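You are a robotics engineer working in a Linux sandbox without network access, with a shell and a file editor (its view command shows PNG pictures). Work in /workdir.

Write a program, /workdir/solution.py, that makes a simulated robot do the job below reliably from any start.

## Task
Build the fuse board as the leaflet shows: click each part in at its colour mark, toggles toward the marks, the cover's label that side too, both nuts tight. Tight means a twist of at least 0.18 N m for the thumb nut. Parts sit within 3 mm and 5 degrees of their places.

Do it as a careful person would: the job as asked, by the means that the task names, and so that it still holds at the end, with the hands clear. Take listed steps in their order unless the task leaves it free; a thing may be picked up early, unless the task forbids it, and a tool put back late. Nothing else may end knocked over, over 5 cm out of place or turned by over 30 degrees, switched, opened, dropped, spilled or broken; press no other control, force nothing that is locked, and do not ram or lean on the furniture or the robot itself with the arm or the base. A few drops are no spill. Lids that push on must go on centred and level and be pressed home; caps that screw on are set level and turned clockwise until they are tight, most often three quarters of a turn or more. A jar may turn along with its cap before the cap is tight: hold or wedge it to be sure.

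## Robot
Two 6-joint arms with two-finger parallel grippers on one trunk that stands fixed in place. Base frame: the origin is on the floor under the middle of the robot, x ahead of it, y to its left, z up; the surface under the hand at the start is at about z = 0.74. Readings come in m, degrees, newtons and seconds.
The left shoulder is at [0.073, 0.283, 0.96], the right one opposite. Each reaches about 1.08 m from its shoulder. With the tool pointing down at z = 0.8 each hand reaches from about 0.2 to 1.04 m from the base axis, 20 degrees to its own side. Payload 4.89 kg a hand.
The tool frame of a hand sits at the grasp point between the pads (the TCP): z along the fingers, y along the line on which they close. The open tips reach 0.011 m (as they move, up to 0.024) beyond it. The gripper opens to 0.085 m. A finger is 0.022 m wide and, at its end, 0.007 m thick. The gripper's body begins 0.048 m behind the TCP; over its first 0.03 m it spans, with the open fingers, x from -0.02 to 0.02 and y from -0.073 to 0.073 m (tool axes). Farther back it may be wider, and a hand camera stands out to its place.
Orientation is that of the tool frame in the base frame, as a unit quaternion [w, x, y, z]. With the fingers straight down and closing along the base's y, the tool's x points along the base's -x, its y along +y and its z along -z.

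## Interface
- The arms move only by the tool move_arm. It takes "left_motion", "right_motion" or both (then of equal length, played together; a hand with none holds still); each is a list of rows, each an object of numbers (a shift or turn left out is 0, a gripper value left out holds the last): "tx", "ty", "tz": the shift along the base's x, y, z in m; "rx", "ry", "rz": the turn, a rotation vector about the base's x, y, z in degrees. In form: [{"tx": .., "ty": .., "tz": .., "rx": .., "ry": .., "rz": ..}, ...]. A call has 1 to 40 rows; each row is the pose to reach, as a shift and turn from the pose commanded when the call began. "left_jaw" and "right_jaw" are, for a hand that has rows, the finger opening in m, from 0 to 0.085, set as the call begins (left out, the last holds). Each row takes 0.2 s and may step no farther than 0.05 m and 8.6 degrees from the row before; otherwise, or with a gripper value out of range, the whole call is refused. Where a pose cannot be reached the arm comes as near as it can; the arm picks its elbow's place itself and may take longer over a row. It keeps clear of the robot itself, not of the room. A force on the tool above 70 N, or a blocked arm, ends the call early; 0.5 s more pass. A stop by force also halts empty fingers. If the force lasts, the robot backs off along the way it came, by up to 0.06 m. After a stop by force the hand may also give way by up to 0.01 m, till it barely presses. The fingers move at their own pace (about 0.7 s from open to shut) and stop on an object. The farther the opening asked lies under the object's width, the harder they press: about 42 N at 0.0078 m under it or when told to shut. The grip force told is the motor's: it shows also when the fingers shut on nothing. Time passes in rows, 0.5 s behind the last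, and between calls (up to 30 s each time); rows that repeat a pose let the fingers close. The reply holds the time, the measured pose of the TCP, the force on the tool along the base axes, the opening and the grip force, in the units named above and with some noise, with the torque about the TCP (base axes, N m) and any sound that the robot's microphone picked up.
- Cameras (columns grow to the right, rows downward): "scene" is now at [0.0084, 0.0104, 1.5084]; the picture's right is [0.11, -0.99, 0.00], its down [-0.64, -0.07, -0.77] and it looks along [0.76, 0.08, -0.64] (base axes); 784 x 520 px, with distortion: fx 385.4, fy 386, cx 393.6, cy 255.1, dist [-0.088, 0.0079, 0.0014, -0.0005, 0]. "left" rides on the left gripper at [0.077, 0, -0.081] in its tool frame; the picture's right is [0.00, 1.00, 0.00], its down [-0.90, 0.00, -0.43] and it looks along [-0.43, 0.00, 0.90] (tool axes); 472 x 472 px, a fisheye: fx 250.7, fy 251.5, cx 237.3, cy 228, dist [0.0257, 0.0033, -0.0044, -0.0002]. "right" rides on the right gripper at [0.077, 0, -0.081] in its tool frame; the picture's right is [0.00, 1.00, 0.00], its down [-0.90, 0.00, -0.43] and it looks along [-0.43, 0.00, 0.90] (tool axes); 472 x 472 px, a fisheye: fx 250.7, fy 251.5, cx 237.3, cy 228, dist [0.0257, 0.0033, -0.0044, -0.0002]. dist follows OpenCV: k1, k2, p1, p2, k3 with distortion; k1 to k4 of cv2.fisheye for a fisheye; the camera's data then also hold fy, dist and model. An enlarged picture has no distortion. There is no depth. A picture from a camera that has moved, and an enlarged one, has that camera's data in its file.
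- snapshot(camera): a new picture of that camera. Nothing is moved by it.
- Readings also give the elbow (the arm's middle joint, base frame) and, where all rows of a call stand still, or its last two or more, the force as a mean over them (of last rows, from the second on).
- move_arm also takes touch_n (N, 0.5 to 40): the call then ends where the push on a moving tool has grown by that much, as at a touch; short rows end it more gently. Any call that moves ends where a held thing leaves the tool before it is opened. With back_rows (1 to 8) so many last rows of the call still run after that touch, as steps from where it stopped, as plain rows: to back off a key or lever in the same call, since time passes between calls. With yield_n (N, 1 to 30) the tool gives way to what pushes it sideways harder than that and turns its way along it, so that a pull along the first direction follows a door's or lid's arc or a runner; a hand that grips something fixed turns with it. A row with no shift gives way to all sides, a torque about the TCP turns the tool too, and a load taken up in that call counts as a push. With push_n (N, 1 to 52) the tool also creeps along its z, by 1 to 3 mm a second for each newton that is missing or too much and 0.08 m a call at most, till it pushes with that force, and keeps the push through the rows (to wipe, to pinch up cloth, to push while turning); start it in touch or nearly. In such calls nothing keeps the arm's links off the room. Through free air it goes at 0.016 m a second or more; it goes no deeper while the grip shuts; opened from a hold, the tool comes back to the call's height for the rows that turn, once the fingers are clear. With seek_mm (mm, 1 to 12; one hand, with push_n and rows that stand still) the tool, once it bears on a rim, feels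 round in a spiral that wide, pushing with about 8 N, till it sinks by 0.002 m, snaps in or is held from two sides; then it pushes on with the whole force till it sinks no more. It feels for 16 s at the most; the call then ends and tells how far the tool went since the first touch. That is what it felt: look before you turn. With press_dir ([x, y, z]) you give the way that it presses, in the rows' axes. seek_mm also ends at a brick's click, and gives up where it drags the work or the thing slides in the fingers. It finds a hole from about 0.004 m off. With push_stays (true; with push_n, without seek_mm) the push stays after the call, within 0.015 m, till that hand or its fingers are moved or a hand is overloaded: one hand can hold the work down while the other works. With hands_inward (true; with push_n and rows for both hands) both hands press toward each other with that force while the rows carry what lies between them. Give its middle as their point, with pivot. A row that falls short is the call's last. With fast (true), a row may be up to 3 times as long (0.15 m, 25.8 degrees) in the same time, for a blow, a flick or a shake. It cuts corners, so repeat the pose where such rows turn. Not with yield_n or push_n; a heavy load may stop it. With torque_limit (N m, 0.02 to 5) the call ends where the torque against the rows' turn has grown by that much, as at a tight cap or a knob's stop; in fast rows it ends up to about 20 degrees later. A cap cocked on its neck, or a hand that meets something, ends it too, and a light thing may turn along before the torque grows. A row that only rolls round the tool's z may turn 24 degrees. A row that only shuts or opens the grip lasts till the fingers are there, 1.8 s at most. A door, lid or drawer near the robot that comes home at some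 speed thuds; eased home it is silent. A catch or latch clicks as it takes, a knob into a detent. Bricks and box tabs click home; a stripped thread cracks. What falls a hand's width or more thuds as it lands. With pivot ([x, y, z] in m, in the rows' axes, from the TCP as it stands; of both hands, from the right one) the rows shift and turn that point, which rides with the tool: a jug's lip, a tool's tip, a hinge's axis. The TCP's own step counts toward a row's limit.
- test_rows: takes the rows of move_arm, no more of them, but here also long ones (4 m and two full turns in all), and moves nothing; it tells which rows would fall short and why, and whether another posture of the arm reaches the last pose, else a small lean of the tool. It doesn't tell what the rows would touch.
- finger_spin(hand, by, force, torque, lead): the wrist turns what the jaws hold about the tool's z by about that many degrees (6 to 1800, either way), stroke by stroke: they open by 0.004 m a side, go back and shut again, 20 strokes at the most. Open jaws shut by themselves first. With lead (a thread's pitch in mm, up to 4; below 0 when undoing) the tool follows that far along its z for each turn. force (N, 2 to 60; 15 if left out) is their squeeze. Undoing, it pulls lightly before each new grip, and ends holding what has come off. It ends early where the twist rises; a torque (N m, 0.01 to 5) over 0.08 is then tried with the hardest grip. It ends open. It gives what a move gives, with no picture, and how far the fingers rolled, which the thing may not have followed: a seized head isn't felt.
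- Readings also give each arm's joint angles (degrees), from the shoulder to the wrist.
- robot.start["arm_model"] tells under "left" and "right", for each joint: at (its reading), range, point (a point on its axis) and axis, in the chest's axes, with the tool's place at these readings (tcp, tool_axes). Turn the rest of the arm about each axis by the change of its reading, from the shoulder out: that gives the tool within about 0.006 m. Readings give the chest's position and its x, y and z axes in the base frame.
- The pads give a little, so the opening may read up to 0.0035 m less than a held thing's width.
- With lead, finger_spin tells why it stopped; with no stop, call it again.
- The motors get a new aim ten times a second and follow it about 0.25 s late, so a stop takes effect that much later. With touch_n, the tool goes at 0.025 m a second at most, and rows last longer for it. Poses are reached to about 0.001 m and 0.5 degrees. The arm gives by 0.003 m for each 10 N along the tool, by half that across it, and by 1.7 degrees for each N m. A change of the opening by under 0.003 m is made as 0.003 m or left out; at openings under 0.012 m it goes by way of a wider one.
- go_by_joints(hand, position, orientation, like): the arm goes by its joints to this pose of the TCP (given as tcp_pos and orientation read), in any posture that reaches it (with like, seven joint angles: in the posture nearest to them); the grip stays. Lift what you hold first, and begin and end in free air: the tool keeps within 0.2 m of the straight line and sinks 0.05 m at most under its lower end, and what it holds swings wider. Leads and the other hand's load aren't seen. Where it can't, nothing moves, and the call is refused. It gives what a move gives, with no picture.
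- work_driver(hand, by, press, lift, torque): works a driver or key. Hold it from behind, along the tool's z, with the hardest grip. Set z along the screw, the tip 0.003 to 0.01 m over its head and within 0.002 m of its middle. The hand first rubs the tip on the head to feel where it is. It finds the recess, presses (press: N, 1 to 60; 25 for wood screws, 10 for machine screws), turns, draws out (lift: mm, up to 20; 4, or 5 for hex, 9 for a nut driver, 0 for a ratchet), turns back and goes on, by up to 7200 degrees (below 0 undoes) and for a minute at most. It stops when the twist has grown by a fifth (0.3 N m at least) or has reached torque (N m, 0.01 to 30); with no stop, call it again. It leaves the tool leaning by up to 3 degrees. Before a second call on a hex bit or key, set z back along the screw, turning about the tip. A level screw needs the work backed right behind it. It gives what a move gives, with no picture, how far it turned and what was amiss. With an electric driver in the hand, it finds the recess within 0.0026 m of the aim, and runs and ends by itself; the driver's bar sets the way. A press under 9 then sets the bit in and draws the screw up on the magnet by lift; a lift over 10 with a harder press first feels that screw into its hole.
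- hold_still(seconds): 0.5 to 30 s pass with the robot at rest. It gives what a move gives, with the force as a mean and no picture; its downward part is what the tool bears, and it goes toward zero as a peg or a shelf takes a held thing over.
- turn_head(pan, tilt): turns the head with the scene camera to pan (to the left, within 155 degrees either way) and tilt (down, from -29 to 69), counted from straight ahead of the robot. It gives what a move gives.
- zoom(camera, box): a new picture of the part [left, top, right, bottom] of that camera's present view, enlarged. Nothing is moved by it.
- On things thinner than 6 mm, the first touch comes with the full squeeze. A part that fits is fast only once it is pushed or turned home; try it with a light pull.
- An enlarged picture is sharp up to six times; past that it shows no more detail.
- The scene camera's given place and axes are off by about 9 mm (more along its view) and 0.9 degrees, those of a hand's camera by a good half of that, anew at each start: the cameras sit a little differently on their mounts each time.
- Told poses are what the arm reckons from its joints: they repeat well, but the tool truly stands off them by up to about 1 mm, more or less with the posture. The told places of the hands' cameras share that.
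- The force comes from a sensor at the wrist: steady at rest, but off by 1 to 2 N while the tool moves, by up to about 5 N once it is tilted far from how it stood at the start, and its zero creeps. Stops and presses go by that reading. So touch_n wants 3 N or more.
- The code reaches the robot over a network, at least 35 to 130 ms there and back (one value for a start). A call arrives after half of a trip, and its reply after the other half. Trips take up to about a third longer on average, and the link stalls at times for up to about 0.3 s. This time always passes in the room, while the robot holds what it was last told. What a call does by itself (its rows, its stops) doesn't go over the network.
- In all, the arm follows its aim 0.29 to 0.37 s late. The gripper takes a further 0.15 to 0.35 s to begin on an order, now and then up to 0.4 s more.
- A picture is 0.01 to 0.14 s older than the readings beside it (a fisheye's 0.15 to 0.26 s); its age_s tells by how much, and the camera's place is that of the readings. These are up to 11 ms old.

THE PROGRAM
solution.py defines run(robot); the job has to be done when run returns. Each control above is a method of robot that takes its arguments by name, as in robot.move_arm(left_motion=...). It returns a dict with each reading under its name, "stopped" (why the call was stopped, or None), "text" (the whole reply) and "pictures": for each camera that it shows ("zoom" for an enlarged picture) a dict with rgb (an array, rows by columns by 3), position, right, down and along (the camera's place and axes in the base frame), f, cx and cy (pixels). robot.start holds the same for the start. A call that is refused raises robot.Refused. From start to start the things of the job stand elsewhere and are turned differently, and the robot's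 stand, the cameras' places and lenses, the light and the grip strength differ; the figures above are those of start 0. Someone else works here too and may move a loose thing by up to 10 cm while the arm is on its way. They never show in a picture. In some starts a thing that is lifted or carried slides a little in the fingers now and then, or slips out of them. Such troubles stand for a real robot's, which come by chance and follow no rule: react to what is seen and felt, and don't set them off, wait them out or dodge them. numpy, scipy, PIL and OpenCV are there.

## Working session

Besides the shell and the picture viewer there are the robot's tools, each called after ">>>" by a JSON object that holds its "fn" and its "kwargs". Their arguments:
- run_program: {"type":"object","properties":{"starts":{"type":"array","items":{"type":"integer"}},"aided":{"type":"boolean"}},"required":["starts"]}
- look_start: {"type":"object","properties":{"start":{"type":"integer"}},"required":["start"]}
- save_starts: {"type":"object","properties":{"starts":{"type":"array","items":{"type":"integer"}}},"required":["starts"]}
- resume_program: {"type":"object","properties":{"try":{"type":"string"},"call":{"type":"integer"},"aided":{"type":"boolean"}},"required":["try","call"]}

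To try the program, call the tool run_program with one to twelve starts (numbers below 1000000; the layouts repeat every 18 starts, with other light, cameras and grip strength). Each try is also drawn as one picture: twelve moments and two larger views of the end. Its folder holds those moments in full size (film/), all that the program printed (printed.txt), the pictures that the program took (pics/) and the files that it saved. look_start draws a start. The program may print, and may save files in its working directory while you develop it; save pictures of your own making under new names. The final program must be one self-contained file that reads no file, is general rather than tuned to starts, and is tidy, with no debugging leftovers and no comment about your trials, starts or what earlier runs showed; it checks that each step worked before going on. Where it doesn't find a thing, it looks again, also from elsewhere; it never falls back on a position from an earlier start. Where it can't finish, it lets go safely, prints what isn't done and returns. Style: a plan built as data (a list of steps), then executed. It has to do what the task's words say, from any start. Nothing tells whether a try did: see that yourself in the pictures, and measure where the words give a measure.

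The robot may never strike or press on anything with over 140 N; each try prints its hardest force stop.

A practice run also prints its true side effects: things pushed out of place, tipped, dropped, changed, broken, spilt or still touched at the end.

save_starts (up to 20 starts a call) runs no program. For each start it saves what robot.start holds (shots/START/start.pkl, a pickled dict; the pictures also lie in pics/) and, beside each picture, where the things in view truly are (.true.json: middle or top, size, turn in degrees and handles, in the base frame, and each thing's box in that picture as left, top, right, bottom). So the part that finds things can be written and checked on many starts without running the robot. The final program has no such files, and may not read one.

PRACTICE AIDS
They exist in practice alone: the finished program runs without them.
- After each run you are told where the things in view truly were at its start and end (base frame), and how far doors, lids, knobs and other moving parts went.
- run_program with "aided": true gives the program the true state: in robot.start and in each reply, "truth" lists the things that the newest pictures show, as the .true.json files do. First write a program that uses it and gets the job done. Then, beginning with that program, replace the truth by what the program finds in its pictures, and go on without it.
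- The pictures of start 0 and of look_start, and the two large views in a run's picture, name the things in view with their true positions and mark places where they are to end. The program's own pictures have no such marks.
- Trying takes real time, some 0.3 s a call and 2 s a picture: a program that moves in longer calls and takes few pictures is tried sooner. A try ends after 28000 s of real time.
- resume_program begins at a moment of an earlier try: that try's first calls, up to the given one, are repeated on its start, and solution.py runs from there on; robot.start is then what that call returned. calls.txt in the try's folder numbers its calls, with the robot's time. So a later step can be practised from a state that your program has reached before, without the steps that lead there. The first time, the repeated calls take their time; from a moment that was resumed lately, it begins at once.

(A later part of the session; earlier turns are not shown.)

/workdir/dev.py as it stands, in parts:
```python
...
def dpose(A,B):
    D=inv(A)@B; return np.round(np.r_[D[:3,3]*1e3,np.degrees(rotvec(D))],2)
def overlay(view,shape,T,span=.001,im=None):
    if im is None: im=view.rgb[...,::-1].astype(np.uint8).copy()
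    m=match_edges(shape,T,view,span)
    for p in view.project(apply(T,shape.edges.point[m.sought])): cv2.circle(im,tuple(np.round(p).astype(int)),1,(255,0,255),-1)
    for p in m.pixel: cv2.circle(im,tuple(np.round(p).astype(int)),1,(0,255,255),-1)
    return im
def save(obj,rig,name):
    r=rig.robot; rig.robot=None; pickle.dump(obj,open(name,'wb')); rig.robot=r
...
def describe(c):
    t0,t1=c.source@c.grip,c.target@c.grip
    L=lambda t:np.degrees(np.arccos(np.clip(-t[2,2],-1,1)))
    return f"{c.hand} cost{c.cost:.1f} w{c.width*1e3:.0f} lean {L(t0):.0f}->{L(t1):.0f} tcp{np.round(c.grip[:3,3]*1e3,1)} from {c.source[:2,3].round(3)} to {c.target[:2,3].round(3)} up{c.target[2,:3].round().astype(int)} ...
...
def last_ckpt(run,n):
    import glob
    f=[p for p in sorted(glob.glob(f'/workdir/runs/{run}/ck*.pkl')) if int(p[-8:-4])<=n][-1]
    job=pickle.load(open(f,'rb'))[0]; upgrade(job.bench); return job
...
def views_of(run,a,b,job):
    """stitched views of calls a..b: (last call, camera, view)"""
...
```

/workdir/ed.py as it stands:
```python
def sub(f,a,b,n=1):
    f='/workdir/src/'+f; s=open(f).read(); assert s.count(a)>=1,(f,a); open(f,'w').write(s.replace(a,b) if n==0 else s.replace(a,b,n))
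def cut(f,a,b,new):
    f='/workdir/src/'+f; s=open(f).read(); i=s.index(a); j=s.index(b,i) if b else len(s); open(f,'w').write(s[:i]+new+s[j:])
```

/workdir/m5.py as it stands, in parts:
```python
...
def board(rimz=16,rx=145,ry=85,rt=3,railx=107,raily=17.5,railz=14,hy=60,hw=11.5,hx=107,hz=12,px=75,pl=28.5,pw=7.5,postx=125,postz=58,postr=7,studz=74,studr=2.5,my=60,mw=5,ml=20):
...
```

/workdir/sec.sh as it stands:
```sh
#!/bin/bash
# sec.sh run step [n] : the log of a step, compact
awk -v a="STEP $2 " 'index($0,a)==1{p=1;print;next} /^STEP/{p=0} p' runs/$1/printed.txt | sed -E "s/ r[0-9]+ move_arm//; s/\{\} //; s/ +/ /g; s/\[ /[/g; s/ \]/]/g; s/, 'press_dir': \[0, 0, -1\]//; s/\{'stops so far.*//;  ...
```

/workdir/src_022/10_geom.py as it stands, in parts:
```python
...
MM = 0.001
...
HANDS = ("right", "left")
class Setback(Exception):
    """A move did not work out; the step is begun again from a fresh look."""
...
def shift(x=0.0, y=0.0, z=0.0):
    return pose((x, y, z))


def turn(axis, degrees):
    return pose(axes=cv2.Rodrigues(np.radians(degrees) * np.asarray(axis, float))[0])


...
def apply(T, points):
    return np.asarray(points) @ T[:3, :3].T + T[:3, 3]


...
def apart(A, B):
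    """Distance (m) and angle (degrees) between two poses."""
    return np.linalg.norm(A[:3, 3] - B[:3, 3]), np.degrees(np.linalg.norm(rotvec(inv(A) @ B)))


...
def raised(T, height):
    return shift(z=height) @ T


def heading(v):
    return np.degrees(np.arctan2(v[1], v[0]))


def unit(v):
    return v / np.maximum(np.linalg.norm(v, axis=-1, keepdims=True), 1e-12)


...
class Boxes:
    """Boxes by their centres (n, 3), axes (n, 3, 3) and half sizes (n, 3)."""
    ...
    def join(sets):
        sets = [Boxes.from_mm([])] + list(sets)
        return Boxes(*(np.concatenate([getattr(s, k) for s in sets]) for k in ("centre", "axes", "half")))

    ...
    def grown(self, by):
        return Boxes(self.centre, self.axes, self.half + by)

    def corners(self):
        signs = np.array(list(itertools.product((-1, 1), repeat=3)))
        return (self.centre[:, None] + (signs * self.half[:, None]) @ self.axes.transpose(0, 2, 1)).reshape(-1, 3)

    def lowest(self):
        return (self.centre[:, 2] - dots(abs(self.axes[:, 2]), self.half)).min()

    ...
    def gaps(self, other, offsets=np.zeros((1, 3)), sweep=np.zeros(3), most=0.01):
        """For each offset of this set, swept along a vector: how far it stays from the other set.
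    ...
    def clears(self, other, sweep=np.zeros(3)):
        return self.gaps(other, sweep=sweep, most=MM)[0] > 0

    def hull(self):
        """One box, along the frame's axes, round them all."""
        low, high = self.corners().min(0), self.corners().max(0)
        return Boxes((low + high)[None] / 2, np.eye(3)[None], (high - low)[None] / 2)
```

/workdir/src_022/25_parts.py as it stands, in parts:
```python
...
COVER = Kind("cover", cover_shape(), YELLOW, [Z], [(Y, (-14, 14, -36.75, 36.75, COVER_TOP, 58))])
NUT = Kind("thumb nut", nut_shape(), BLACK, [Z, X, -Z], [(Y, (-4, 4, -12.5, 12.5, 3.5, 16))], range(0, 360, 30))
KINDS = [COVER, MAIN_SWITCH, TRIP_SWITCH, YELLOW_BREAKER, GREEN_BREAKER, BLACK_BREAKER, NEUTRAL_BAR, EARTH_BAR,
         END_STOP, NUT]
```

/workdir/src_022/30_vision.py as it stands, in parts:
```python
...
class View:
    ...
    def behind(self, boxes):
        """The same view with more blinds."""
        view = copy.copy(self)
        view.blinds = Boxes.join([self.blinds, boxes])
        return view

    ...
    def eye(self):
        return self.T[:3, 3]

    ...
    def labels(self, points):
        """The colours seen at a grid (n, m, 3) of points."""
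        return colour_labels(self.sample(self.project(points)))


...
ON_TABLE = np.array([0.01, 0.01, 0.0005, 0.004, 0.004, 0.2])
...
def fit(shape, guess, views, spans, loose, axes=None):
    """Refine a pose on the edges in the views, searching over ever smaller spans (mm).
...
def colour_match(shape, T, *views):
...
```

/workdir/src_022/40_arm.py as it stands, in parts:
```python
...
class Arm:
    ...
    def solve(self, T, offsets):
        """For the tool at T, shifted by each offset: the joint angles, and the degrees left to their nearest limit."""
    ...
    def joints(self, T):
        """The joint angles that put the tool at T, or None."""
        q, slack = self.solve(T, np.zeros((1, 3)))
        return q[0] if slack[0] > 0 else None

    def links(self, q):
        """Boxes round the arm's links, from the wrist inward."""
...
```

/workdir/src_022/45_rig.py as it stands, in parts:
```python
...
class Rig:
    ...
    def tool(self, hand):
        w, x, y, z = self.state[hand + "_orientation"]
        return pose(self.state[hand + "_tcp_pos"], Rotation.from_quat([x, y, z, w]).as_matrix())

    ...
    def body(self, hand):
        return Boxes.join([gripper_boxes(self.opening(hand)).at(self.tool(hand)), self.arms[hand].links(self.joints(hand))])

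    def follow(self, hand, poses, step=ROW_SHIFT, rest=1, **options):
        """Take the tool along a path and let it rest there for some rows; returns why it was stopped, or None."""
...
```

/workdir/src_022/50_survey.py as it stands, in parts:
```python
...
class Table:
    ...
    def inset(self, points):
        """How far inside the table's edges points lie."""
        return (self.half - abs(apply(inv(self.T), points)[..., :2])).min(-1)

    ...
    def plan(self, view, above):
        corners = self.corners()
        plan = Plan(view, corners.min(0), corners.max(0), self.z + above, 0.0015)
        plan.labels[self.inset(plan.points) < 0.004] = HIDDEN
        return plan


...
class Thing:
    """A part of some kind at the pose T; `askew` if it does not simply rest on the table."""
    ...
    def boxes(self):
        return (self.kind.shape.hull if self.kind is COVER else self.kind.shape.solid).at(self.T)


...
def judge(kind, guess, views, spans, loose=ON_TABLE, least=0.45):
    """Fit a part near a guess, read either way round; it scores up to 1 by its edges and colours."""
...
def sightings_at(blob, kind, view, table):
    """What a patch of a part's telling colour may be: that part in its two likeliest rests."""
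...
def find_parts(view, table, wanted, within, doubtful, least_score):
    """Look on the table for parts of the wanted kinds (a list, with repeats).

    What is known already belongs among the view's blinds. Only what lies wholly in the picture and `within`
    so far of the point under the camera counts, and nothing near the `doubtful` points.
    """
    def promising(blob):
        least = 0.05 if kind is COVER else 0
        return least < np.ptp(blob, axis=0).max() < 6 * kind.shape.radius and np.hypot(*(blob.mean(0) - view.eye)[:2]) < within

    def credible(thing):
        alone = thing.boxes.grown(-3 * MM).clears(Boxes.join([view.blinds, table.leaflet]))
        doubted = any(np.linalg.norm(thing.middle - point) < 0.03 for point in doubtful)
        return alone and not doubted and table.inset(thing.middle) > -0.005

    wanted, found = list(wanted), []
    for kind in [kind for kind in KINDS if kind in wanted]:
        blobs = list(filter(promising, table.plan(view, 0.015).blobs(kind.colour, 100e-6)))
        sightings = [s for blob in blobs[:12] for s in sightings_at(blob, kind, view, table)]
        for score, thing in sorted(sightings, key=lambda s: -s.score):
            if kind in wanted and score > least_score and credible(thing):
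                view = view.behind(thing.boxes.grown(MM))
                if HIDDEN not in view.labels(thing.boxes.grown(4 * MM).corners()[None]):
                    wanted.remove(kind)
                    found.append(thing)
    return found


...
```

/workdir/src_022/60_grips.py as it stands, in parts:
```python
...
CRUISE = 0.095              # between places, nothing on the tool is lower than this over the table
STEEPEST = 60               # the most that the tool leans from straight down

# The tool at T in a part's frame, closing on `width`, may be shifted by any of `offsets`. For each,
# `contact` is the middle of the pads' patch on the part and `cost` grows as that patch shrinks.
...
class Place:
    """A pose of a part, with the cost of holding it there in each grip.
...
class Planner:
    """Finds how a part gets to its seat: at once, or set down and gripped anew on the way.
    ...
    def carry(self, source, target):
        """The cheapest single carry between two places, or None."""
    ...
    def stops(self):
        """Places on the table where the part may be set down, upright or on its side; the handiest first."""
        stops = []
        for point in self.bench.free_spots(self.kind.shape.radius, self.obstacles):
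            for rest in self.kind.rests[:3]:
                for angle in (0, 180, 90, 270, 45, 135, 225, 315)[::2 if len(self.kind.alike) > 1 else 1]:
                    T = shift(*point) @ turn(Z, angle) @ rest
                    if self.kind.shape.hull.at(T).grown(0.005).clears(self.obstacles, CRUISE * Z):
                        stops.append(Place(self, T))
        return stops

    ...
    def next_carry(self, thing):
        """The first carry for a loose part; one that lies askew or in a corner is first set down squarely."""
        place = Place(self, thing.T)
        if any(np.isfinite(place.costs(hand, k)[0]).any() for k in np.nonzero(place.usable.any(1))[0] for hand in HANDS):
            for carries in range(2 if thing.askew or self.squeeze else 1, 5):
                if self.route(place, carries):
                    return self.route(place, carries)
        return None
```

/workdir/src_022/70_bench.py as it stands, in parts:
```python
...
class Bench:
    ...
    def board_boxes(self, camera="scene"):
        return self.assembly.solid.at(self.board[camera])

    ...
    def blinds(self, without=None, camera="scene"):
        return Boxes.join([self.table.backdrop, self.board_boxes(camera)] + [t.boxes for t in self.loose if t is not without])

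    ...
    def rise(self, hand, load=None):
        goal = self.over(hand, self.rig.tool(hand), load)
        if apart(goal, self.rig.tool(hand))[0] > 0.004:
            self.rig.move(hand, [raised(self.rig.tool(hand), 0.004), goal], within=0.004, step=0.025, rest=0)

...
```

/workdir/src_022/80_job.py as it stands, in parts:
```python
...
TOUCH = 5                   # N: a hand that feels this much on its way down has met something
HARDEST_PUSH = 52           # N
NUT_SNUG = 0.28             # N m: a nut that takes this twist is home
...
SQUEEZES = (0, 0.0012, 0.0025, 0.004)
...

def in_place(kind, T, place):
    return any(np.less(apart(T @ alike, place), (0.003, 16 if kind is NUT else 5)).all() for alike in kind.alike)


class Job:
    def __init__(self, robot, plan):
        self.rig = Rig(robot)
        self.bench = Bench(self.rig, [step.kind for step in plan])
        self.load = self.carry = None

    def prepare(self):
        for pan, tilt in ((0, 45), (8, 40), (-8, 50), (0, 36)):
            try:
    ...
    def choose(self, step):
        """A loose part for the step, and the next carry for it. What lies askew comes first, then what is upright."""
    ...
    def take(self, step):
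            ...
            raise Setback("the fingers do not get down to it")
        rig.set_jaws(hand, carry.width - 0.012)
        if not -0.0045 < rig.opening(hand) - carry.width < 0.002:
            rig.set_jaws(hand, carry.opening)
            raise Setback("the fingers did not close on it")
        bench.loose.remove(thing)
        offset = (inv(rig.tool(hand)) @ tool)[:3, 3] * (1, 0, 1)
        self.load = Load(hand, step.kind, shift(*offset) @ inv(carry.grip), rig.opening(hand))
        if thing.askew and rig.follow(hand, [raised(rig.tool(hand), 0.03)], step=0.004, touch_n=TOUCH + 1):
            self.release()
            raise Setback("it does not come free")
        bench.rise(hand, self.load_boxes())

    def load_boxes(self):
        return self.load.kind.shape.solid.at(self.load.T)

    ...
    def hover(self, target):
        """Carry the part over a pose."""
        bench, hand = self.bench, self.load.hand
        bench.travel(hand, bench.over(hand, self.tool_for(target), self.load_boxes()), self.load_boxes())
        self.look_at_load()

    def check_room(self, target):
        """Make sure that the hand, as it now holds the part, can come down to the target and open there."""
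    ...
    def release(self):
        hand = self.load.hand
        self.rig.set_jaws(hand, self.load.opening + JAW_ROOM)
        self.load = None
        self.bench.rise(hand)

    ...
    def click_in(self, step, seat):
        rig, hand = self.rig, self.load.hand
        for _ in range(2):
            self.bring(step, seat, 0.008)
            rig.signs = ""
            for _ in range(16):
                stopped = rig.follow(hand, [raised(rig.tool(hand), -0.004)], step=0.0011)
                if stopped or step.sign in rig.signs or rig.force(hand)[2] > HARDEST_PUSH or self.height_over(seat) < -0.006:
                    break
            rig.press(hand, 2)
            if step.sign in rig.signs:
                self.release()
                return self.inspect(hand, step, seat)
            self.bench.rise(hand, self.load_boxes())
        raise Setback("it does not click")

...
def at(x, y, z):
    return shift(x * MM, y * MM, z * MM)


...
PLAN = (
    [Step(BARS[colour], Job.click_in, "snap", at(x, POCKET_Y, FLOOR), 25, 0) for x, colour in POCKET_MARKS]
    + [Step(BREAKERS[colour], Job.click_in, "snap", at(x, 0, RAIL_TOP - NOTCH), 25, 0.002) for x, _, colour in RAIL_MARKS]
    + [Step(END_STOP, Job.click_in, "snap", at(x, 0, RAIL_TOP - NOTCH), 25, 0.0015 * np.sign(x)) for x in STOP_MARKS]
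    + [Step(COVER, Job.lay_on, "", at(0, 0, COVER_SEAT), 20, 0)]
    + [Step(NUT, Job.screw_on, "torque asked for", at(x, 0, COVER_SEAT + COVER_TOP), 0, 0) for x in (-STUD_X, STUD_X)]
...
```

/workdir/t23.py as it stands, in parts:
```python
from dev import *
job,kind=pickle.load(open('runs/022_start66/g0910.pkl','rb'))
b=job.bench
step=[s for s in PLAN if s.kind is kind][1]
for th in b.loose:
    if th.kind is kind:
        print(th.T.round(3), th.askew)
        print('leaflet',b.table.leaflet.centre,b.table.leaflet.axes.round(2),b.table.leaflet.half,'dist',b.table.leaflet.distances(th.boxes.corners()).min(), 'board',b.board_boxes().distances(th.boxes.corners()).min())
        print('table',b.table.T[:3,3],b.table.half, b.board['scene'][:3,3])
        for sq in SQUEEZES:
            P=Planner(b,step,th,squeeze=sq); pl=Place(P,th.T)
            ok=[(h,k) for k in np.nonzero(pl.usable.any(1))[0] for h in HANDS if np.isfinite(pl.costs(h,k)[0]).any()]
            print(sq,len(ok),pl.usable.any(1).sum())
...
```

```bash
cd /workdir && python3 - <<'E'
from ed import *
# parts that lie in their seat are fastened there
cut('80_job.py','def in_place(kind, T, place):','class Job:','')
sub('25_parts.py','''KINDS = [COVER,''','''KINDS = [COVER,''')
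s=open('src/25_parts.py').read().rstrip('\n')+'''


def in_place(kind, T, place, within=0.003):
    return any(np.less(apart(T @ alike, place), (within, 16 if kind is NUT else 5)).all() for alike in kind.alike)
'''
open('src/25_parts.py','w').write(s)
sub('60_grips.py','''STEEPEST = 60               # the most that the tool leans from straight down
''','''STEEPEST = 60               # the most that the tool leans from straight down
AT_SEAT = 0.01              # a part that has fallen so close to its seat can be fastened from there
''')
sub('60_grips.py','''        """The first carry for a loose part; one that lies askew or in a corner is first set down squarely."""
        place = Place(self, thing.T)
''','''        """The first carry for a loose part; one that lies askew or in a corner is first set down squarely."""
        place = Place(self, thing.T)
        askew = thing.askew and not in_place(self.kind, thing.T, self.seat.T, AT_SEAT)
''')
sub('60_grips.py','range(2 if thing.askew or self.squeeze else 1, 5)','range(2 if askew or self.squeeze else 1, 5)')
sub('60_grips.py','''        """Places on the table where the part may be set down, upright or on its side; the handiest first."""''',
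'''        """Places on the table where the part may be set down, the handiest first; on its end only at a pinch."""''')
sub('60_grips.py','for rest in self.kind.rests[:3]:','for rest in self.kind.rests[:None if self.squeeze else 3]:')
sub('80_job.py','''        if thing.askew and rig.follow(hand, [raised(rig.tool(hand), 0.03)], step=0.004, touch_n=TOUCH + 1):
            self.release()
            raise Setback("it does not come free")
        bench.rise(hand, self.load_boxes())
''','''        if not (thing.askew and self.is_stuck()):
            bench.rise(hand, self.load_boxes())
        elif not carry.final:
            self.release()
            raise Setback("it does not come free")

    def is_stuck(self):
        """Try the part in the fingers with a light pull."""
        hand = self.load.hand
        return bool(self.rig.follow(hand, [raised(self.rig.tool(hand), 0.03)], step=0.004, touch_n=LIGHT_PULL))
''')
sub('80_job.py','''HARDEST_PUSH = 52 ''','''LIGHT_PULL = 6              # N
HARDEST_PUSH = 52 ''')
sub('80_job.py','''        bench, hand = self.bench, self.load.hand
        beside = shift(step.aside, 0, gap) @ seat
''','''        bench, hand = self.bench, self.load.hand
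        if in_place(step.kind, self.rig.tool(hand) @ self.load.T, bench.board[hand] @ seat, AT_SEAT):
            return
        beside = shift(step.aside, 0, gap) @ seat
''')
sub('80_job.py','''            self.bench.rise(hand, self.load_boxes())
        raise Setback("it does not click")''','''            if self.is_stuck():
                self.release()
                break
            self.bench.rise(hand, self.load_boxes())
        raise Setback("it does not click")''')
E
python3 build.py && cat > t24.py <<'E'
"""planner coverage over natural resting poses at random places"""
from dev import *
from scipy.spatial import ConvexHull
import sys
def rests(kind):
    P=kind.shape.solid.corners(); H=ConvexHull(P); b=kind.shape.solid
    vol=b.half.prod(1); com=(b.centre*vol[:,None]).sum(0)/vol.sum()
    out=[]
    for eq,s in zip(H.equations,H.simplices):
        n=eq[:3]; q=com-(com@n+eq[3])*n; A=P[s]
        w=np.linalg.lstsq(np.r_[A.T,[[1,1,1]]],np.r_[q,1],rcond=None)[0]
        if (w>-1e-6).all() and all(n@m<.999 for m in out): out.append(n)
    R=[]
    for n in out:
        ax=np.cross(-n,Z); a=np.degrees(np.arccos(np.clip(-n[2],-1,1)))
        T=turn(unit(ax) if np.linalg.norm(ax)>1e-6 else X,a)
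        R.append(shift(*-apply(T,kind.shape.middle)[:2],-kind.shape.solid.at(T).lowest())@T)
    return R
if __name__=='__main__':
    rng=np.random.default_rng(int(sys.argv[3]) if len(sys.argv)>3 else 0)
    run=sys.argv[1]
    for i in map(int,sys.argv[2].split(',')):
        import glob
        cks=sorted(glob.glob(f'runs/{run}/ck*.pkl')); job=pickle.load(open(cks[i],'rb'))[0]; b=job.bench; step=PLAN[i]; kind=step.kind
        b.mishaps=[]
        own=[t for t in b.loose if t.kind is kind]; b.loose.remove(own[0])
        for r in rests(kind):
            res=[];t0=time.process_time()
            for _ in range(6):
                while 1:
                    p=b.board['scene'][:3,3]+np.r_[rng.normal(size=2)*(.13,.2),0]; T=shift(*p)@turn(Z,rng.uniform(0,360))@r
                    th=Thing(kind,T,abs(T[2,:3]).max()<.9995)
                    if b.table.inset(th.boxes.corners()).min()>0 and th.boxes.clears(Boxes.join([b.board_boxes().hull(),b.table.leaflet]+[t.boxes for t in b.loose])): break
                b.loose.append(th); c=None
                for k,sq in enumerate(SQUEEZES):
                    c=Planner(b,step,th,squeeze=sq).next_carry(th)
                    if c: break
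                b.loose.remove(th)
                res.append(str(k) if c else f'NONE{p[:2].round(2)}')
                if not c: save((job,i,th),job.rig,f'v/none_{run[-2:]}_{i}_{len(glob.glob("v/none*"))}.pkl')
            print(kind.name,r[2,:3].round(2),' '.join(res),f'{(time.process_time()-t0)/6:.1f}s',flush=True)
E
rm -f v/none*; python3 t23.py >/dev/null; python3 - <<'E'
from dev import *
job,kind=pickle.load(open('runs/022_start66/g0910.pkl','rb'))
t=time.process_time(); th,c=job.choose([s for s in PLAN if s.kind is kind][1]); print(describe(c),time.process_time()-t)
E
(timeout 550 python3 t24.py 022_start59 0,3,5 > v/o1.txt 2>&1 &) ; timeout 550 python3 t24.py 022_start71 9,11,14; sleep 5; cat v/o1.txt
```

```text
right cost6.5 w17 lean 35->25 tcp[ 0.  16.2 16.8] from [ 0.995 -0.057] to [ 0.676 -0.057] up[0 1 0] 8.950512473
green breaker [0. 1. 0.] 0 0 0 0 0 0 1.0s
green breaker [1. 0. 0.] 0 3 0 0 0 0 2.0s
green breaker [ 0.    0.72 -0.69] 0 0 0 0 0 0 1.8s
green breaker [ 0.   -0.72 -0.69] 0 0 0 0 1 0 3.1s
green breaker [-1.  0.  0.] 0 0 0 0 0 0 0.9s
green breaker [ 0. -1.  0.] 0 0 0 0 0 0 1.0s
green breaker [0. 0. 1.] 0 0 0 0 0 0 0.0s
green breaker [ 0.   -0.25 -0.97] 0 0 0 0 0 0 2.0s
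end stop [ 0.  0. -1.] 0 0 0 0 0 0 5.1s
end stop [0. 1. 0.] 0 0 0 0 0 0 2.6s
end stop [1. 0. 0.] 0 0 0 0 0 0 3.7s
end stop [-1.  0.  0.] 0 0 0 0 0 0 3.7s
end stop [ 0. -1.  0.] 0 0 0 0 0 0 1.6s
end stop [0. 0. 1.] 0 0 0 0 0 0 1.1s
thumb nut [1. 0. 0.] 0 0 0 0 0 0 4.8s
thumb nut [0.54 0.34 0.77] 0 0 0 0 3 0 2.7s
thumb nut [0. 1. 0.] 0 0 0 0 0 0 4.7s
thumb nut [0.53 0.85 0.  ] 0 0 0 0 0 0 5.0s
thumb nut [0.85 0.53 0.  ] 0 0 0 0 0 0 7.2s
thumb nut [-0.53 -0.85  0.  ] 0 0 0 0 0 0 3.7s
thumb nut [ 0. -1.  0.] 0 0 0 0 0 0 5.4s
thumb nut [ 0.85 -0.53  0.  ] 0 0 0 0 0 0 5.3s
thumb nut [ 0.53 -0.85  0.  ] 0 0 0 0 0 0 5.5s
thumb nut [ 0.   -0.66  0.76] 0 0 0 0 0 0 1.0s
thumb nut [-0.85  0.53  0.  ] 0 0 0 0 0 0 5.2s
thumb nut [-0.53  0.85  0.  ] 0 0 0 0 0 0 5.5s
neutral bar [0. 0. 1.] 0 0 0 0 0 0 0.6s
neutral bar [-1.  0.  0.] 0 0 0 0 0 0 0.8s
neutral bar [0. 1. 0.] 0 0 0 0 0 0 3.6s
neutral bar [ 0. -1.  0.] NONE[ 1.17 -0.06] 0 0 0 0 0 3.2s
neutral bar [1. 0. 0.] 0 0 0 0 0 0 2.4s
neutral bar [ 0.91  0.   -0.4 ] 0 0 0 0 0 0 4.1s
neutral bar [-0.91  0.   -0.4 ] 0 0 0 0 0 0 2.4s
neutral bar [ 0.  0. -1.] 0 0 0 0 0 0 6.5s
main switch [0. 1. 0.] 0 0 0 0 0 0 0.8s
main switch [1. 0. 0.] 0 0 0 0 0 0 0.9s
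main switch [ 0.    0.72 -0.69] 0 0 0 0 0 0 1.8s
main switch [ 0.   -0.72 -0.69] 0 0 0 0 0 0 1.6s
main switch [-1.  0.  0.] 0 0 0 0 0 0 0.5s
main switch [ 0. -1.  0.] 0 0 0 0 0 0 0.6s
main switch [0. 0. 1.] 0 0 0 0 0 0 0.0s
main switch [ 0.   -0.25 -0.97] 0 0 0 0 0 0 1.9s
yellow breaker [0. 1. 0.] NONE[1.14 0.4 ] 0 0 0 0 0 0.8s
yellow breaker [1. 0. 0.] 0 0 0 0 0 0 1.7s
yellow breaker [ 0.    0.72 -0.69] 0 0 0 0 0 0 2.0s
yellow breaker [ 0.   -0.72 -0.69] 0 0 0 0 0 0 1.8s
yellow breaker [-1.  0.  0.] 0 0 0 0 0 0 1.2s
yellow breaker [ 0. -1.  0.] 0 0 0 0 0 0 1.1s
yellow breaker [0. 0. 1.] 0 0 0 0 0 0 0.0s
yellow breaker [ 0.   -0.25 -0.97] 0 1 0 0 0 0 3.5s
```

```bash
cd /workdir && cat t20.py && cat > t25.py <<'E'
from dev import *
run='022_start68'
job=last_ckpt(run,200); b=job.bench
cov=[t for t in b.loose if t.kind is COVER][0]
print(cov.T.round(3), b.table.T[:3,3], b.table.half)
others=[t for t in b.loose if t is not cov]
ims=[]
for n,cam,v in views_of(run,79,116,job):
    v=v.behind(Boxes.join([b.table.backdrop,b.board_boxes()]))
    blobs=b.table.plan(v,.015).blobs(YELLOW,100e-6)
    near=[bl for bl in blobs if np.linalg.norm(bl.mean(0)-cov.middle)<.12]
    print(n,cam,v.eye.round(2),[(np.ptp(bl,axis=0).max().round(3),np.hypot(*(bl.mean(0)-v.eye)[:2]).round(3)) for bl in near])
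    for bl in near:
        for s in sightings_at(bl,COVER,v,b.table):
            print('   ',round(s.score,2),dpose(cov.T,s.thing.T),'hidden' if HIDDEN in v.labels(s.thing.boxes.grown(4*MM).corners()[None]) else '')
    if near:
        f=fit(COVER.shape,cov.T,[v],(4,2.5,1.5),ON_TABLE); print('   true',round(f.support,2),f.count,np.round(colour_match(COVER.shape,f.T,v)[:2],2), judge(COVER,cov.T,[v],(4,2.5,1.5)).score)
        im=overlay(v,COVER.shape,f.T); ims.append(cv2.resize(im,(560,int(560*im.shape[0]/im.shape[1]))))
h=max(i.shape[0] for i in ims); cv2.imwrite('v/a.png',np.hstack([np.pad(i,((0,h-i.shape[0]),(0,0),(0,0))) for i in ims]))
E
python3 t25.py
```

```text
"""replay the surveys of runs offline"""
from dev import *
import re,sys
for run in sys.argv[1:]:
    txt=open(f'runs/{run}/printed.txt').read()
    for m in re.finditer(r' survey #(\d+)-(\d+)',txt):
        a,e=int(m[1]),int(m[2]); t0=time.time()
        job=last_ckpt(run,max(a,115)); b=job.bench; ref=b.loose
        V=views_of(run,a+1,min(e,a+37),job); b.loose=[]; weak=[]
        for sc in (.7,.6):
            for n,c,v in V:
                if b.missing():
                    new=find_parts(v.behind(b.blinds()),b.table,b.missing(),np.inf if c=='scene' else .7*.42,[],sc); b.loose+=new
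                    if sc<.7: weak+=[t.kind.name for t in new]
        odd=[(t.kind.name,t.middle.round(3).tolist()) for t in b.loose if not any(r.kind is t.kind and np.linalg.norm(r.middle-t.middle)<.004 for r in ref)]
        print(run,a,e,len(V),'missing',[k.name for k in b.missing()],'weak',weak,'moved',odd,f'{time.time()-t0:.0f}s',flush=True)
[[ 0.904 -0.427 -0.002  0.744]
 [ 0.427  0.904  0.002  0.465]
 [ 0.001 -0.003  1.     0.74 ]
 [ 0.     0.     0.     1.   ]] [0.8272 0.0616 0.7401] [0.3657 0.7112]
79 scene [ 0.01 -0.    1.5 ] []
86 right [ 0.74 -0.35  1.16] []
93 right [ 0.74 -0.09  1.16] []
101 left [0.75 0.18 1.16] [(np.float64(0.182), np.float64(0.248))]
    0.75 [ 0.83 -0.23  0.19  0.11  0.07 -0.03] hidden
   true 0.72 441 [0.79 0.93] 0.7545608300149537
108 left [0.75 0.44 1.16] [(np.float64(0.182), np.float64(0.034))]
    0.83 [ 0.02  0.26  0.51 -0.17  0.16 -0.05] hidden
   true 0.76 395 [0.91 0.99] 0.8349029976903102
115 scene [ 0.01 -0.    1.5 ] [(np.float64(0.182), np.float64(0.913))]
    0 [10.07  8.36  0.54  0.17  0.07 -1.3 ] 
   true 0.27 462 [0.66 1.  ] 0
```

View /workdir/v/a.png

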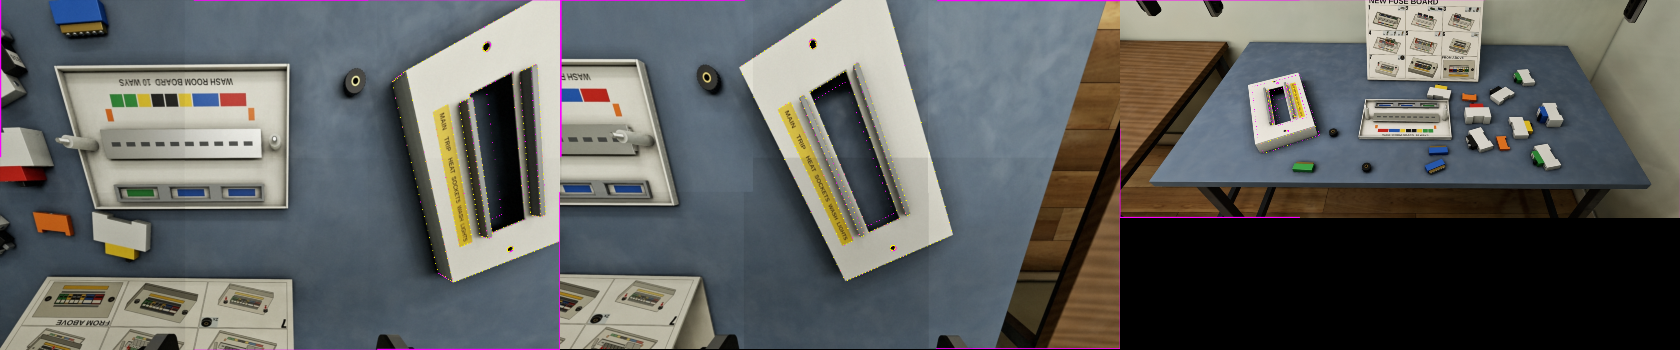

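```bash
cd /workdir && python3 - <<'E'
from ed import *
sub('50_survey.py','''                if HIDDEN not in view.labels(thing.boxes.grown(4 * MM).corners()[None]):''','''                if kind is COVER or HIDDEN not in view.labels(thing.boxes.grown(4 * MM).corners()[None]):''')
sub('50_survey.py','''    What is known already belongs among the view's blinds. Only what lies wholly in the picture and `within`
    so far of the point under the camera counts, and nothing near the `doubtful` points.''','''    What is known already belongs among the view's blinds. A part counts only `within` so far of the point
    under the camera and away from the `doubtful` points; a small one must lie wholly in the picture.''')
E
python3 build.py; ls runs/022*/w*.pkl; cat > t26.py <<'E'
from dev import *
import glob
for f in sorted(glob.glob('runs/022*/w*.pkl')):
    b,hand,goal,load=pickle.load(open(f,'rb')); rig=b.rig; arm=rig.arms[hand]
    start=rig.tool(hand); other=HANDS[hand==HANDS[0]]
    print(f,hand,'start',start[:3,3].round(3),start[:3,2].round(2),rig.joints(hand),'goal',goal[:3,3].round(3),goal[:3,2].round(2),arm.solve(goal,np.zeros((1,3))), 'load',load is not None)
    print('  start',arm.solve(start,np.zeros((1,3))))
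    obstacles, carried = Boxes.join([b.obstacles(), rig.body(other).grown(0.015)]), b.carried(hand, load)
    for name,T in (('start',start),('goal',goal)):
        q=arm.solve(T,np.zeros((1,3)))[0][0]
        print('  ',name,'carried',carried.at(T).gaps(obstacles),'links',arm.links(q).gaps(obstacles), carried.at(T).lowest())
E
python3 t26.py; ./sec.sh 022_start59 0 | head -24 | cut -c1-150; ./sec.sh 022_start66 13 | head -20 | cut -c1-150
```

```text
runs/022_start59/w0133.pkl
runs/022_start66/w1763.pkl
runs/022_start59/w0133.pkl right start [0.642 0.16  0.862] [-0.  0. -1.] [ 35.5  52.2  55.  107.2  89.9 -53.8] goal [0.884 0.103 0.863] [-0. -0. -1.] (array([[24.5055, 80.525 ,  0.    , 80.4299, 89.9716, 24.4077]]), array([-14.])) load True
  start (array([[ 35.4946,  52.2798,  54.8933, 107.1548,  89.8869, -53.8571]]), array([22.5054]))
   start carried [0.01] links [0.01] 0.8344279821802916
   goal carried [0.01] links [0.01] 0.8348620048725874
runs/022_start66/w1763.pkl left start [0.778 0.283 0.894] [-0.  0. -1.] [  0.2  37.9  76.1 113.8  90.  -92.5] goal [ 0.818 -0.073  0.894] [ 0.01 -0.   -1.  ] (array([[ 24.5423,  71.6549,  12.1998,  84.1812,  90.0154, -65.068 ]]), array([-1.8002])) load True
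  start (array([[  0.2362,  37.968 ,  75.9996, 113.8056,  90.0032, -92.5187]]), array([56.9968]))
   start carried [0.01] links [0.01] 0.8346737132251323
   goal carried [0.01] links [0.01] 0.8348996997086104
STEP 0 neutral bar
PLAN neutral bar 2.4s right cost4.1 w56 lean 55->35 tcp[0. 15.6 24.5] from [0.609 -0.156] to [0.642 0.162] up[0 0 1]
 #116 t106.3 right n15 {right_jaw: 0.067} p[0.6171 -0.1335 0.8495] F[-0.2 -3.6 1.] o0.0671 
 #118 t109.6 right n3 {touch_n: 5} p[0.6169 -0.1345 0.7921] F[0.1 -3.7 0.2] o0.0671 
 #119 t111.7 right n2 {touch_n: 5} p[0.6172 -0.1353 0.7631] F[0.4 -3.7 0.1] o0.0671 
 #120 t113.0 right n1 {right_jaw: 0.044} p[0.6172 -0.1353 0.7632] F[0.3 -3.9 0.4] o0.0561 
 #121 t114.5 right n4 p[0.6166 -0.1356 0.8584] F[0.4 -3.6 -0.5] o0.0561 
 #122 t118.4 right n16 p[0.641 0.1458 0.8588] F[0.1 0.7 -0.8] o0.0561 
 fit refine #123 d[-0.51 -0.11 -0.33 -1.29 0.15 0.03] sup0.85 n140 col[0.85 1.] f478
 #124 t123.2 right n4 {touch_n: 5} p[0.6425 0.1454 0.7691] F[0.5 0.9 -0.4] o0.0561 
 #125 t125.4 right n7 {touch_n: 3} p[0.6416 0.1454 0.7651] F[0.8 1. 0.6] o0.0561 TOUCH@7
 #126 t126.7 right n1 {right_jaw: 0.0671} p[0.6416 0.1454 0.7651] F[0.4 1.1 -0.1] o0.0675 
 #127 t128.2 right n4 p[0.6414 0.1452 0.855] F[0.2 1.1 -0.7] o0.0675 
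PLAN neutral bar 0.0s right cost0.8 w56 lean 0->0 tcp[0. 0. 27.8] from [0.642 0.162] to [0.833 0.027] up[0 0 1] F
 #128 t130.6 right n8 {right_jaw: 0.067} p[0.6417 0.1621 0.8515] F[0.4 -0.1 -0.1] o0.0675 
 #130 t133.7 right n3 {touch_n: 5} p[0.6411 0.1601 0.7981] F[0.3 0.2 0.1] o0.0675 
 #131 t135.9 right n2 {touch_n: 5} p[0.642 0.1601 0.7676] F[0.5 0.1 -0.4] o0.0675 
 #132 t137.4 right n1 {right_jaw: 0.044} p[0.642 0.1602 0.7679] F[0.1 0.1 0.7] o0.0561 
 #133 t138.9 right n4 p[0.6418 0.1601 0.8623] F[0.2 0.2 -0.8] o0.0561 
neutral bar: no free way for the right hand
 #134 t142.9 right n15 p[0.6418 -0.0783 0.8626] F[0.5 0. -0.4] o0.0561 
 fit refine #135 d[-0.58 -0.46 -0.25 0.44 0.04 0.04] sup0.92 n155 col[0.89 1.] f436
 #136 t147.7 right n4 {touch_n: 5} p[0.6408 -0.0773 0.7725] F[0.2 -0.1 0.2] o0.0561 
 #137 t149.8 right n7 {touch_n: 3} p[0.6413 -0.0776 0.7682] F[0.3 0.3 2.8] o0.0561 
STEP 13 cover
PLAN cover 0.2s left cost0.6 w74 lean 1->0 tcp[0. 0. 58.2] from [0.784 0.284] to [0.818 -0.048] up[0 0 1] F
 #1749 t2729.4 right n13 p[0.4504 -0.3606 1.2697] F[-1.7 -1. -0.2] o0.0607 
 #1750 t2733.2 left n15 {left_jaw: 0.0845} p[0.7832 0.2831 0.8535] F[-0.2 -0.3 1.] o0.0847 
PLAN cover 0.0s left cost0.6 w74 lean 0->0 tcp[0. 0. 58.2] from [0.779 0.284] to [0.818 -0.048] up[0 0 1] F
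 #1755 t2735.0 left n4 {left_jaw: 0.0845} p[0.7779 0.2845 0.8498] F[0.1 -0.4 1.7] o0.0847 
 #1760 t2737.1 left n2 {touch_n: 5} p[0.7779 0.2835 0.8277] F[0.7 0.2 1.1] o0.0847 
 #1761 t2739.2 left n2 {touch_n: 5} p[0.7784 0.2829 0.7988] F[0.4 -0.4 1.3] o0.0847 
 #1762 t2740.9 left n1 {left_jaw: 0.0615} p[0.7782 0.283 0.7989] F[0.1 -0.2 1.6] o0.0739 
 #1763 t2742.5 left n4 p[0.7782 0.2832 0.8936] F[-0.5 -0.1 -1.8] o0.0739 
cover: no free way for the left hand
 #1764 t2746.7 left n15 p[0.7693 0.3419 0.8935] F[0.2 -0.6 -1.7] o0.0739 
 fit refine #1768 d[1.45 0.76 -0.26 0.09 0.11 -0.11] sup0.63 n241 col[0.8 0.86] f429
 fit refine #1768 d[1.45 0.76 -0.26 0.09 0.11 -0.11] sup0.63 n241 col[0.8 0.86] f429
 fit refine #1768 d[-0.02 0.77 -0.26 0.12 0.07 -0.07] sup0.62 n232 col[0.78 0.88] f429
 fit refine #1768 d[-0.99 0.8 -0.19 0.09 0.04 -0.06] sup0.56 n262 col[0.78 0.73] f429
 fit refine #1768 d[1.42 0.75 4.7 0.08 0.14 -0.11] sup0.63 n241 col[0.8 0.86] f429
 fit refine #1768 d[-2.76 0.88 -4.96 0.06 8.15 0.28] sup0.49 n245 col[0.8 0.84] f429
 fit refine #1768 d[-1.21 0.33 4.11 -0.22 -0.34 0.13] sup0.46 n263 col[0.78 0.73] f429
 #1769 t2753.4 left n4 {touch_n: 5} p[0.767 0.3413 0.8019] F[-0.9 0. -1.2] o0.0739 
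```

```bash
cd /workdir && cat >> t26.py <<'E'
    for k,T in b.board.items(): print(k,T[:3,3].round(4),heading(T[:,0]).round(2))
    print('load',load.hull().centre,load.hull().half)
    print(goal.round(3))
E
python3 t26.py | grep -v "carried\|  start"; ./sec.sh 022_start59 0 | sed -n 25,60p | cut -c1-150
```

```text
runs/022_start59/w0133.pkl right start [0.642 0.16  0.862] [-0.  0. -1.] [ 35.5  52.2  55.  107.2  89.9 -53.8] goal [0.884 0.103 0.863] [-0. -0. -1.] (array([[24.5055, 80.525 ,  0.    , 80.4299, 89.9716, 24.4077]]), array([-14.])) load True
scene [ 0.7697 -0.0493  0.7399] -89.93
right [ 0.7696 -0.0502  0.7405] -89.9
left [ 0.7698 -0.0484  0.7392] -89.95
load [[0.     0.     0.0144]] [[0.007  0.028  0.0134]]
[[-1.    -0.002 -0.002  0.884]
 [-0.002  1.    -0.     0.103]
 [ 0.002 -0.    -1.     0.863]
 [ 0.     0.     0.     1.   ]]
runs/022_start66/w1763.pkl left start [0.778 0.283 0.894] [-0.  0. -1.] [  0.2  37.9  76.1 113.8  90.  -92.5] goal [ 0.818 -0.073  0.894] [ 0.01 -0.   -1.  ] (array([[ 24.5423,  71.6549,  12.1998,  84.1812,  90.0154, -65.068 ]]), array([-1.8002])) load True
scene [ 0.8185 -0.0481  0.7396] -89.53
right [ 0.8177 -0.0487  0.74  ] -89.45
left [ 0.8193 -0.0475  0.7393] -89.61
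load [[0.0006 0.     0.0297]] [[0.145 0.085 0.029]]
[[-0.007  1.     0.005  0.818]
 [ 1.     0.007 -0.002 -0.073]
 [-0.002  0.005 -1.     0.894]
 [ 0.     0.     0.     1.   ]]
 #138 t151.1 right n1 {right_jaw: 0.0671} p[0.6412 -0.0777 0.767] F[0.2 0.1 -0.1] o0.0675 
 #139 t152.6 right n4 p[0.6413 -0.0778 0.8519] F[0.3 0. -0.5] o0.0675 
 #140 t155.1 right n9 p[0.7663 -0.0495 1.0396] F[0.4 0.1 -0.5] o0.0675 
 fit find_board_again #146 d[-0.16 0.1 0.02 0.06 0.05 -0.01] sup0.99 n528 col[0.93 1.] f647
 survey #146-182 missing [] askew []
PLAN neutral bar 0.0s left cost0.9 w56 lean 0->0 tcp[0. 0. 27.8] from [0.642 -0.077] to [0.833 0.027] up[0 0 1] F
 #183 t197.6 left n17 {left_jaw: 0.067} p[0.6416 -0.0771 0.8449] F[-0.3 -0.5 1.5] o0.0671 
 #185 t200.6 left n2 {touch_n: 5} p[0.6404 -0.0758 0.7974] F[0.3 0.1 0.9] o0.0671 
 #186 t201.7 left n2 {touch_n: 5} p[0.6419 -0.077 0.7974] F[-0.2 -0.5 1.7] o0.0671 
 #187 t203.8 left n2 {touch_n: 5} p[0.6416 -0.076 0.7666] F[0. -0.1 1.1] o0.0671 
 #188 t205.3 left n1 {left_jaw: 0.044} p[0.6415 -0.076 0.7668] F[-0.3 0.1 2.] o0.0561 
 #189 t206.8 left n4 p[0.6418 -0.076 0.8624] F[0.5 -0.1 -0.1] o0.0561 
 #190 t209.3 left n9 p[0.8329 0.0277 0.8624] F[-0.5 0.1 0.] o0.0561 
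 fit refine #191 d[1.29 -0.4 -1.02 0.55 0.04 0.09] sup0.92 n153 col[0.9 0.98] f438
 fit examine_board #193 d[0.23 -0.19 -0.01 -0.05 -0.01 -0.02] sup1.00 n499 col[0.89 0.98] f361
 #194 t214.1 left n4 {touch_n: 5} p[0.8322 0.0254 0.7791] F[-0.7 -0.4 -0.2] o0.0561 
 fit refine #195 d[0.05 0.4 0.17 0.69 -0.01 0.02] sup0.91 n152 col[0.85 0.98] f442
 #196 t215.5 left n3 p[0.8321 0.0266 0.7802] F[0.4 0. 0.4] o0.0561 
 #197 t216.8 left n3 p[0.8321 0.0262 0.779] F[0. 0.1 0.2] o0.0561 
 #198 t218.5 left n5 p[0.8321 0.0258 0.7752] F[0.3 0. 0.3] o0.0561 
 #199 t220.2 left n5 p[0.8323 0.0259 0.7724] F[-0.3 -0.1 4.] o0.0561 
 #200 t221.9 left n5 p[0.8327 0.0257 0.7719] F[-1.1 0.3 11.] o0.0561 
 #201 t223.7 left n5 p[0.8329 0.0256 0.7714] F[-1.8 1.4 16.7] o0.0561 
 #202 t225.3 left n5 p[0.8329 0.0256 0.771] F[-3.3 2.1 23.5] o0.0561 
 #203 t227.1 left n5 p[0.833 0.0258 0.7709] F[-1.3 1.3 30.9] o0.0561 {heard: snap}
 #204 t229.6 left n9 {push_n: 2} p[0.8326 0.0258 0.7724] F[-0.8 -0.6 1.5] o0.0561 {heard: pop}
 #205 t230.9 left n1 {left_jaw: 0.0671} p[0.8326 0.0258 0.7724] F[-0.3 -0.5 0.6] o0.0675 
 #206 t232.4 left n4 p[0.8322 0.0259 0.8519] F[-1. -0.8 -0.2] o0.0675 
 fit inspect #207 d[-0.06 0.02 1.19 -0.17 -0.08 -0.23] sup0.98 n144 col[0.87 0.93] f964
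CKPT 207 done 0 rss 269
```

```bash
cd /workdir && grep -oh "'heard': '[^']*'" runs/*/printed.txt | sort | uniq -c; grep -h "^  heard" runs/*/printed.txt | sort | uniq -c; grep -n "pop" runs/*/printed.txt | sed -E "s/ r[0-9]+ move_arm//; s/ M\[[^]]*\]//; s/ +/ /g; s/, 'press_dir': \[0, 0, -1\]//; s/runs.//; s/.printed.txt//" | cut -c1-200
```

```text
      1 'heard': 'pop'
    288 'heard': 'snap'
     24 'heard': 'thud'
022_start59:53: #204 t229.6 left n9 {'push_n': 2} p[0.8326 0.0258 0.7724] F[-0.8 -0.6 1.5] o0.0561 {'heard': 'pop'}
```

```bash
cd /workdir && cat > t22.py <<'E'
from dev import *
for n in (302,513):
    b,kind,place,views,truth=pickle.load(open(f'runs/022_start59/h{n:04}.pkl','rb'))
    for t in truth:
        if 'bar' in t['name'] or t['name']=='fuse board': print(n,{k:v for k,v in t.items() if k not in('box','size')})
E
python3 t22.py | cut -c1-260; awk '/^STEP 0 /{p=1} /^STEP 1 /{p=0} p' runs/022_start59/printed.txt | tail -9 | cut -c1-220
cat > t27.py <<'E'
import re,glob,numpy as np
rows=[]
for f in sorted(glob.glob('runs/0*/printed.txt')):
    L=open(f).read().split('\n'); step=''
    for i,l in enumerate(L):
        if l.startswith('STEP'): step=l
        if "'snap'" in l and i+1<len(L) and 'push_n' in L[i+1]:
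            g=lambda s:(np.array(re.search(r' p\[([^]]*)\]',s)[1].split(),float),np.array(re.search(r' F\[([^]]*)\]',s)[1].split(),float))
            (p,F),(q,G)=g(l),g(L[i+1])
            ins=[x for x in L[i:i+8] if 'fit inspect' in x]
            dz=float(re.search(r'd\[([^]]*)\]',ins[0])[1].split()[2]) if ins else np.nan
            rows.append((round((q-p)[2]*1e3,1),F[2],G[2],dz,f[5:16],step[5:]))
rows.sort(key=lambda r:-r[0])
for r in rows[:14]: print(r)
print(len(rows)); rows.sort(key=lambda r:-np.nan_to_num(r[3]))
for r in rows[:8]: print(r)
E
python3 t27.py
```

```text
302 {'name': 'neutral bar', 'centre': [0.833, 0.026, 0.759], 'yaw': 90.0, 'tilt': 0, 'foot_top_z': [0.745, 0.772]}
302 {'name': 'neutral bar', 'centre': [0.833, -0.05, 0.758], 'yaw': 90.0, 'tilt': 0, 'foot_top_z': [0.744, 0.771]}
302 {'name': 'earth bar', 'centre': [0.601, -0.035, 0.747], 'yaw': 57.0, 'tilt': 90, 'foot_top_z': [0.74, 0.754]}
513 {'name': 'neutral bar', 'centre': [0.832, 0.026, 0.759], 'yaw': 90.0, 'tilt': 0, 'foot_top_z': [0.745, 0.772]}
513 {'name': 'neutral bar', 'centre': [0.832, -0.05, 0.758], 'yaw': 90.0, 'tilt': 0, 'foot_top_z': [0.744, 0.771]}
513 {'name': 'earth bar', 'centre': [0.832, -0.126, 0.758], 'yaw': -90.0, 'tilt': 0, 'foot_top_z': [0.744, 0.771]}
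  #200 t221.9 r372 move_arm left n5 {} p[0.8327 0.0257 0.7719] F[-1.1  0.3 11. ] M[0.01 0.04 0.  ] o0.0561  
  #201 t223.7 r375 move_arm left n5 {} p[0.8329 0.0256 0.7714] F[-1.8  1.4 16.7] M[ 0.01 -0.01 -0.01] o0.0561  
  #202 t225.3 r378 move_arm left n5 {} p[0.8329 0.0256 0.771 ] F[-3.3  2.1 23.5] M[ 0.08  0.11 -0.03] o0.0561  
  #203 t227.1 r380 move_arm left n5 {} p[0.833  0.0258 0.7709] F[-1.3  1.3 30.9] M[0.19 0.63 0.24] o0.0561  {'heard': 'snap'}
  #204 t229.6 r384 move_arm left n9 {'push_n': 2, 'press_dir': [0, 0, -1]} p[0.8326 0.0258 0.7724] F[-0.8 -0.6  1.5] M[ 0.09 -0.07 -0.01] o0.0561  {'heard': 'pop'}
  #205 t230.9 r386 move_arm left n1 {'left_jaw': 0.0671} p[0.8326 0.0258 0.7724] F[-0.3 -0.5  0.6] M[ 0.07 -0.02  0.  ] o0.0675  
  #206 t232.4 r387 move_arm left n4 {} p[0.8322 0.0259 0.8519] F[-1.  -0.8 -0.2] M[ 0.11 -0.11 -0.03] o0.0675  
   fit inspect #207 d[-0.06  0.02  1.19 -0.17 -0.08 -0.23] sup0.98 n144 col[0.87 0.93] f964
CKPT 207 done 0 rss 269
(np.float64(1.5), np.float64(30.9), np.float64(1.5), 1.19, '022_start59', '0 neutral bar')
(np.float64(0.2), np.float64(38.5), np.float64(-1.6), 0.17, '015_start29', '9 green breaker')
(np.float64(0.2), np.float64(31.7), np.float64(1.4), 0.17, '015_start34', '8 yellow breaker')
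(np.float64(0.2), np.float64(23.3), np.float64(0.8), -0.03, '016_start51', '10 green breaker')
(np.float64(0.2), np.float64(20.4), np.float64(-1.3), 0.04, '022_start59', '3 main switch')
(np.float64(0.2), np.float64(38.2), np.float64(-0.4), 0.86, '022_start63', '10 green breaker')
(np.float64(0.1), np.float64(2.1), np.float64(-0.3), -0.81, '012_start0/', '6 black breaker')
(np.float64(0.1), np.float64(47.4), np.float64(0.1), -0.12, '012_start0/', '7 black breaker')
(np.float64(0.1), np.float64(33.9), np.float64(1.4), -0.58, '012_start0/', '9 green breaker')
(np.float64(0.1), np.float64(33.5), np.float64(-0.4), 0.15, '012_start0/', '10 green breaker')
(np.float64(0.1), np.float64(20.9), np.float64(2.7), 0.0, '012_start0/', '11 end stop')
(np.float64(0.1), np.float64(13.0), np.float64(-0.3), -0.16, '012_start1/', '3 main switch')
(np.float64(0.1), np.float64(19.1), np.float64(2.5), -0.67, '012_start4/', '1 neutral bar')
(np.float64(0.1), np.float64(18.6), np.float64(0.6), -0.51, '013_start6/', '1 neutral bar')
282
(np.float64(0.0), np.float64(9.1), np.float64(0.7), 1.63, '015_start33', '12 end stop')
(np.float64(0.1), np.float64(19.8), np.float64(1.0), 1.41, '015_start20', '0 neutral bar')
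(np.float64(0.1), np.float64(14.2), np.float64(1.1), 1.4, '016_start40', '12 end stop')
(np.float64(0.0), np.float64(16.1), np.float64(3.4), 1.37, '015_start20', '8 yellow breaker')
(np.float64(0.1), np.float64(16.8), np.float64(1.5), 1.35, '016_start57', '6 black breaker')
(np.float64(0.0), np.float64(6.8), np.float64(0.2), 1.32, '022_start68', '3 main switch')
(np.float64(0.0), np.float64(22.0), np.float64(1.5), 1.3, '022_start63', '4 trip switch')
(np.float64(0.0), np.float64(21.7), np.float64(1.5), 1.27, '016_start51', '2 earth bar')
```

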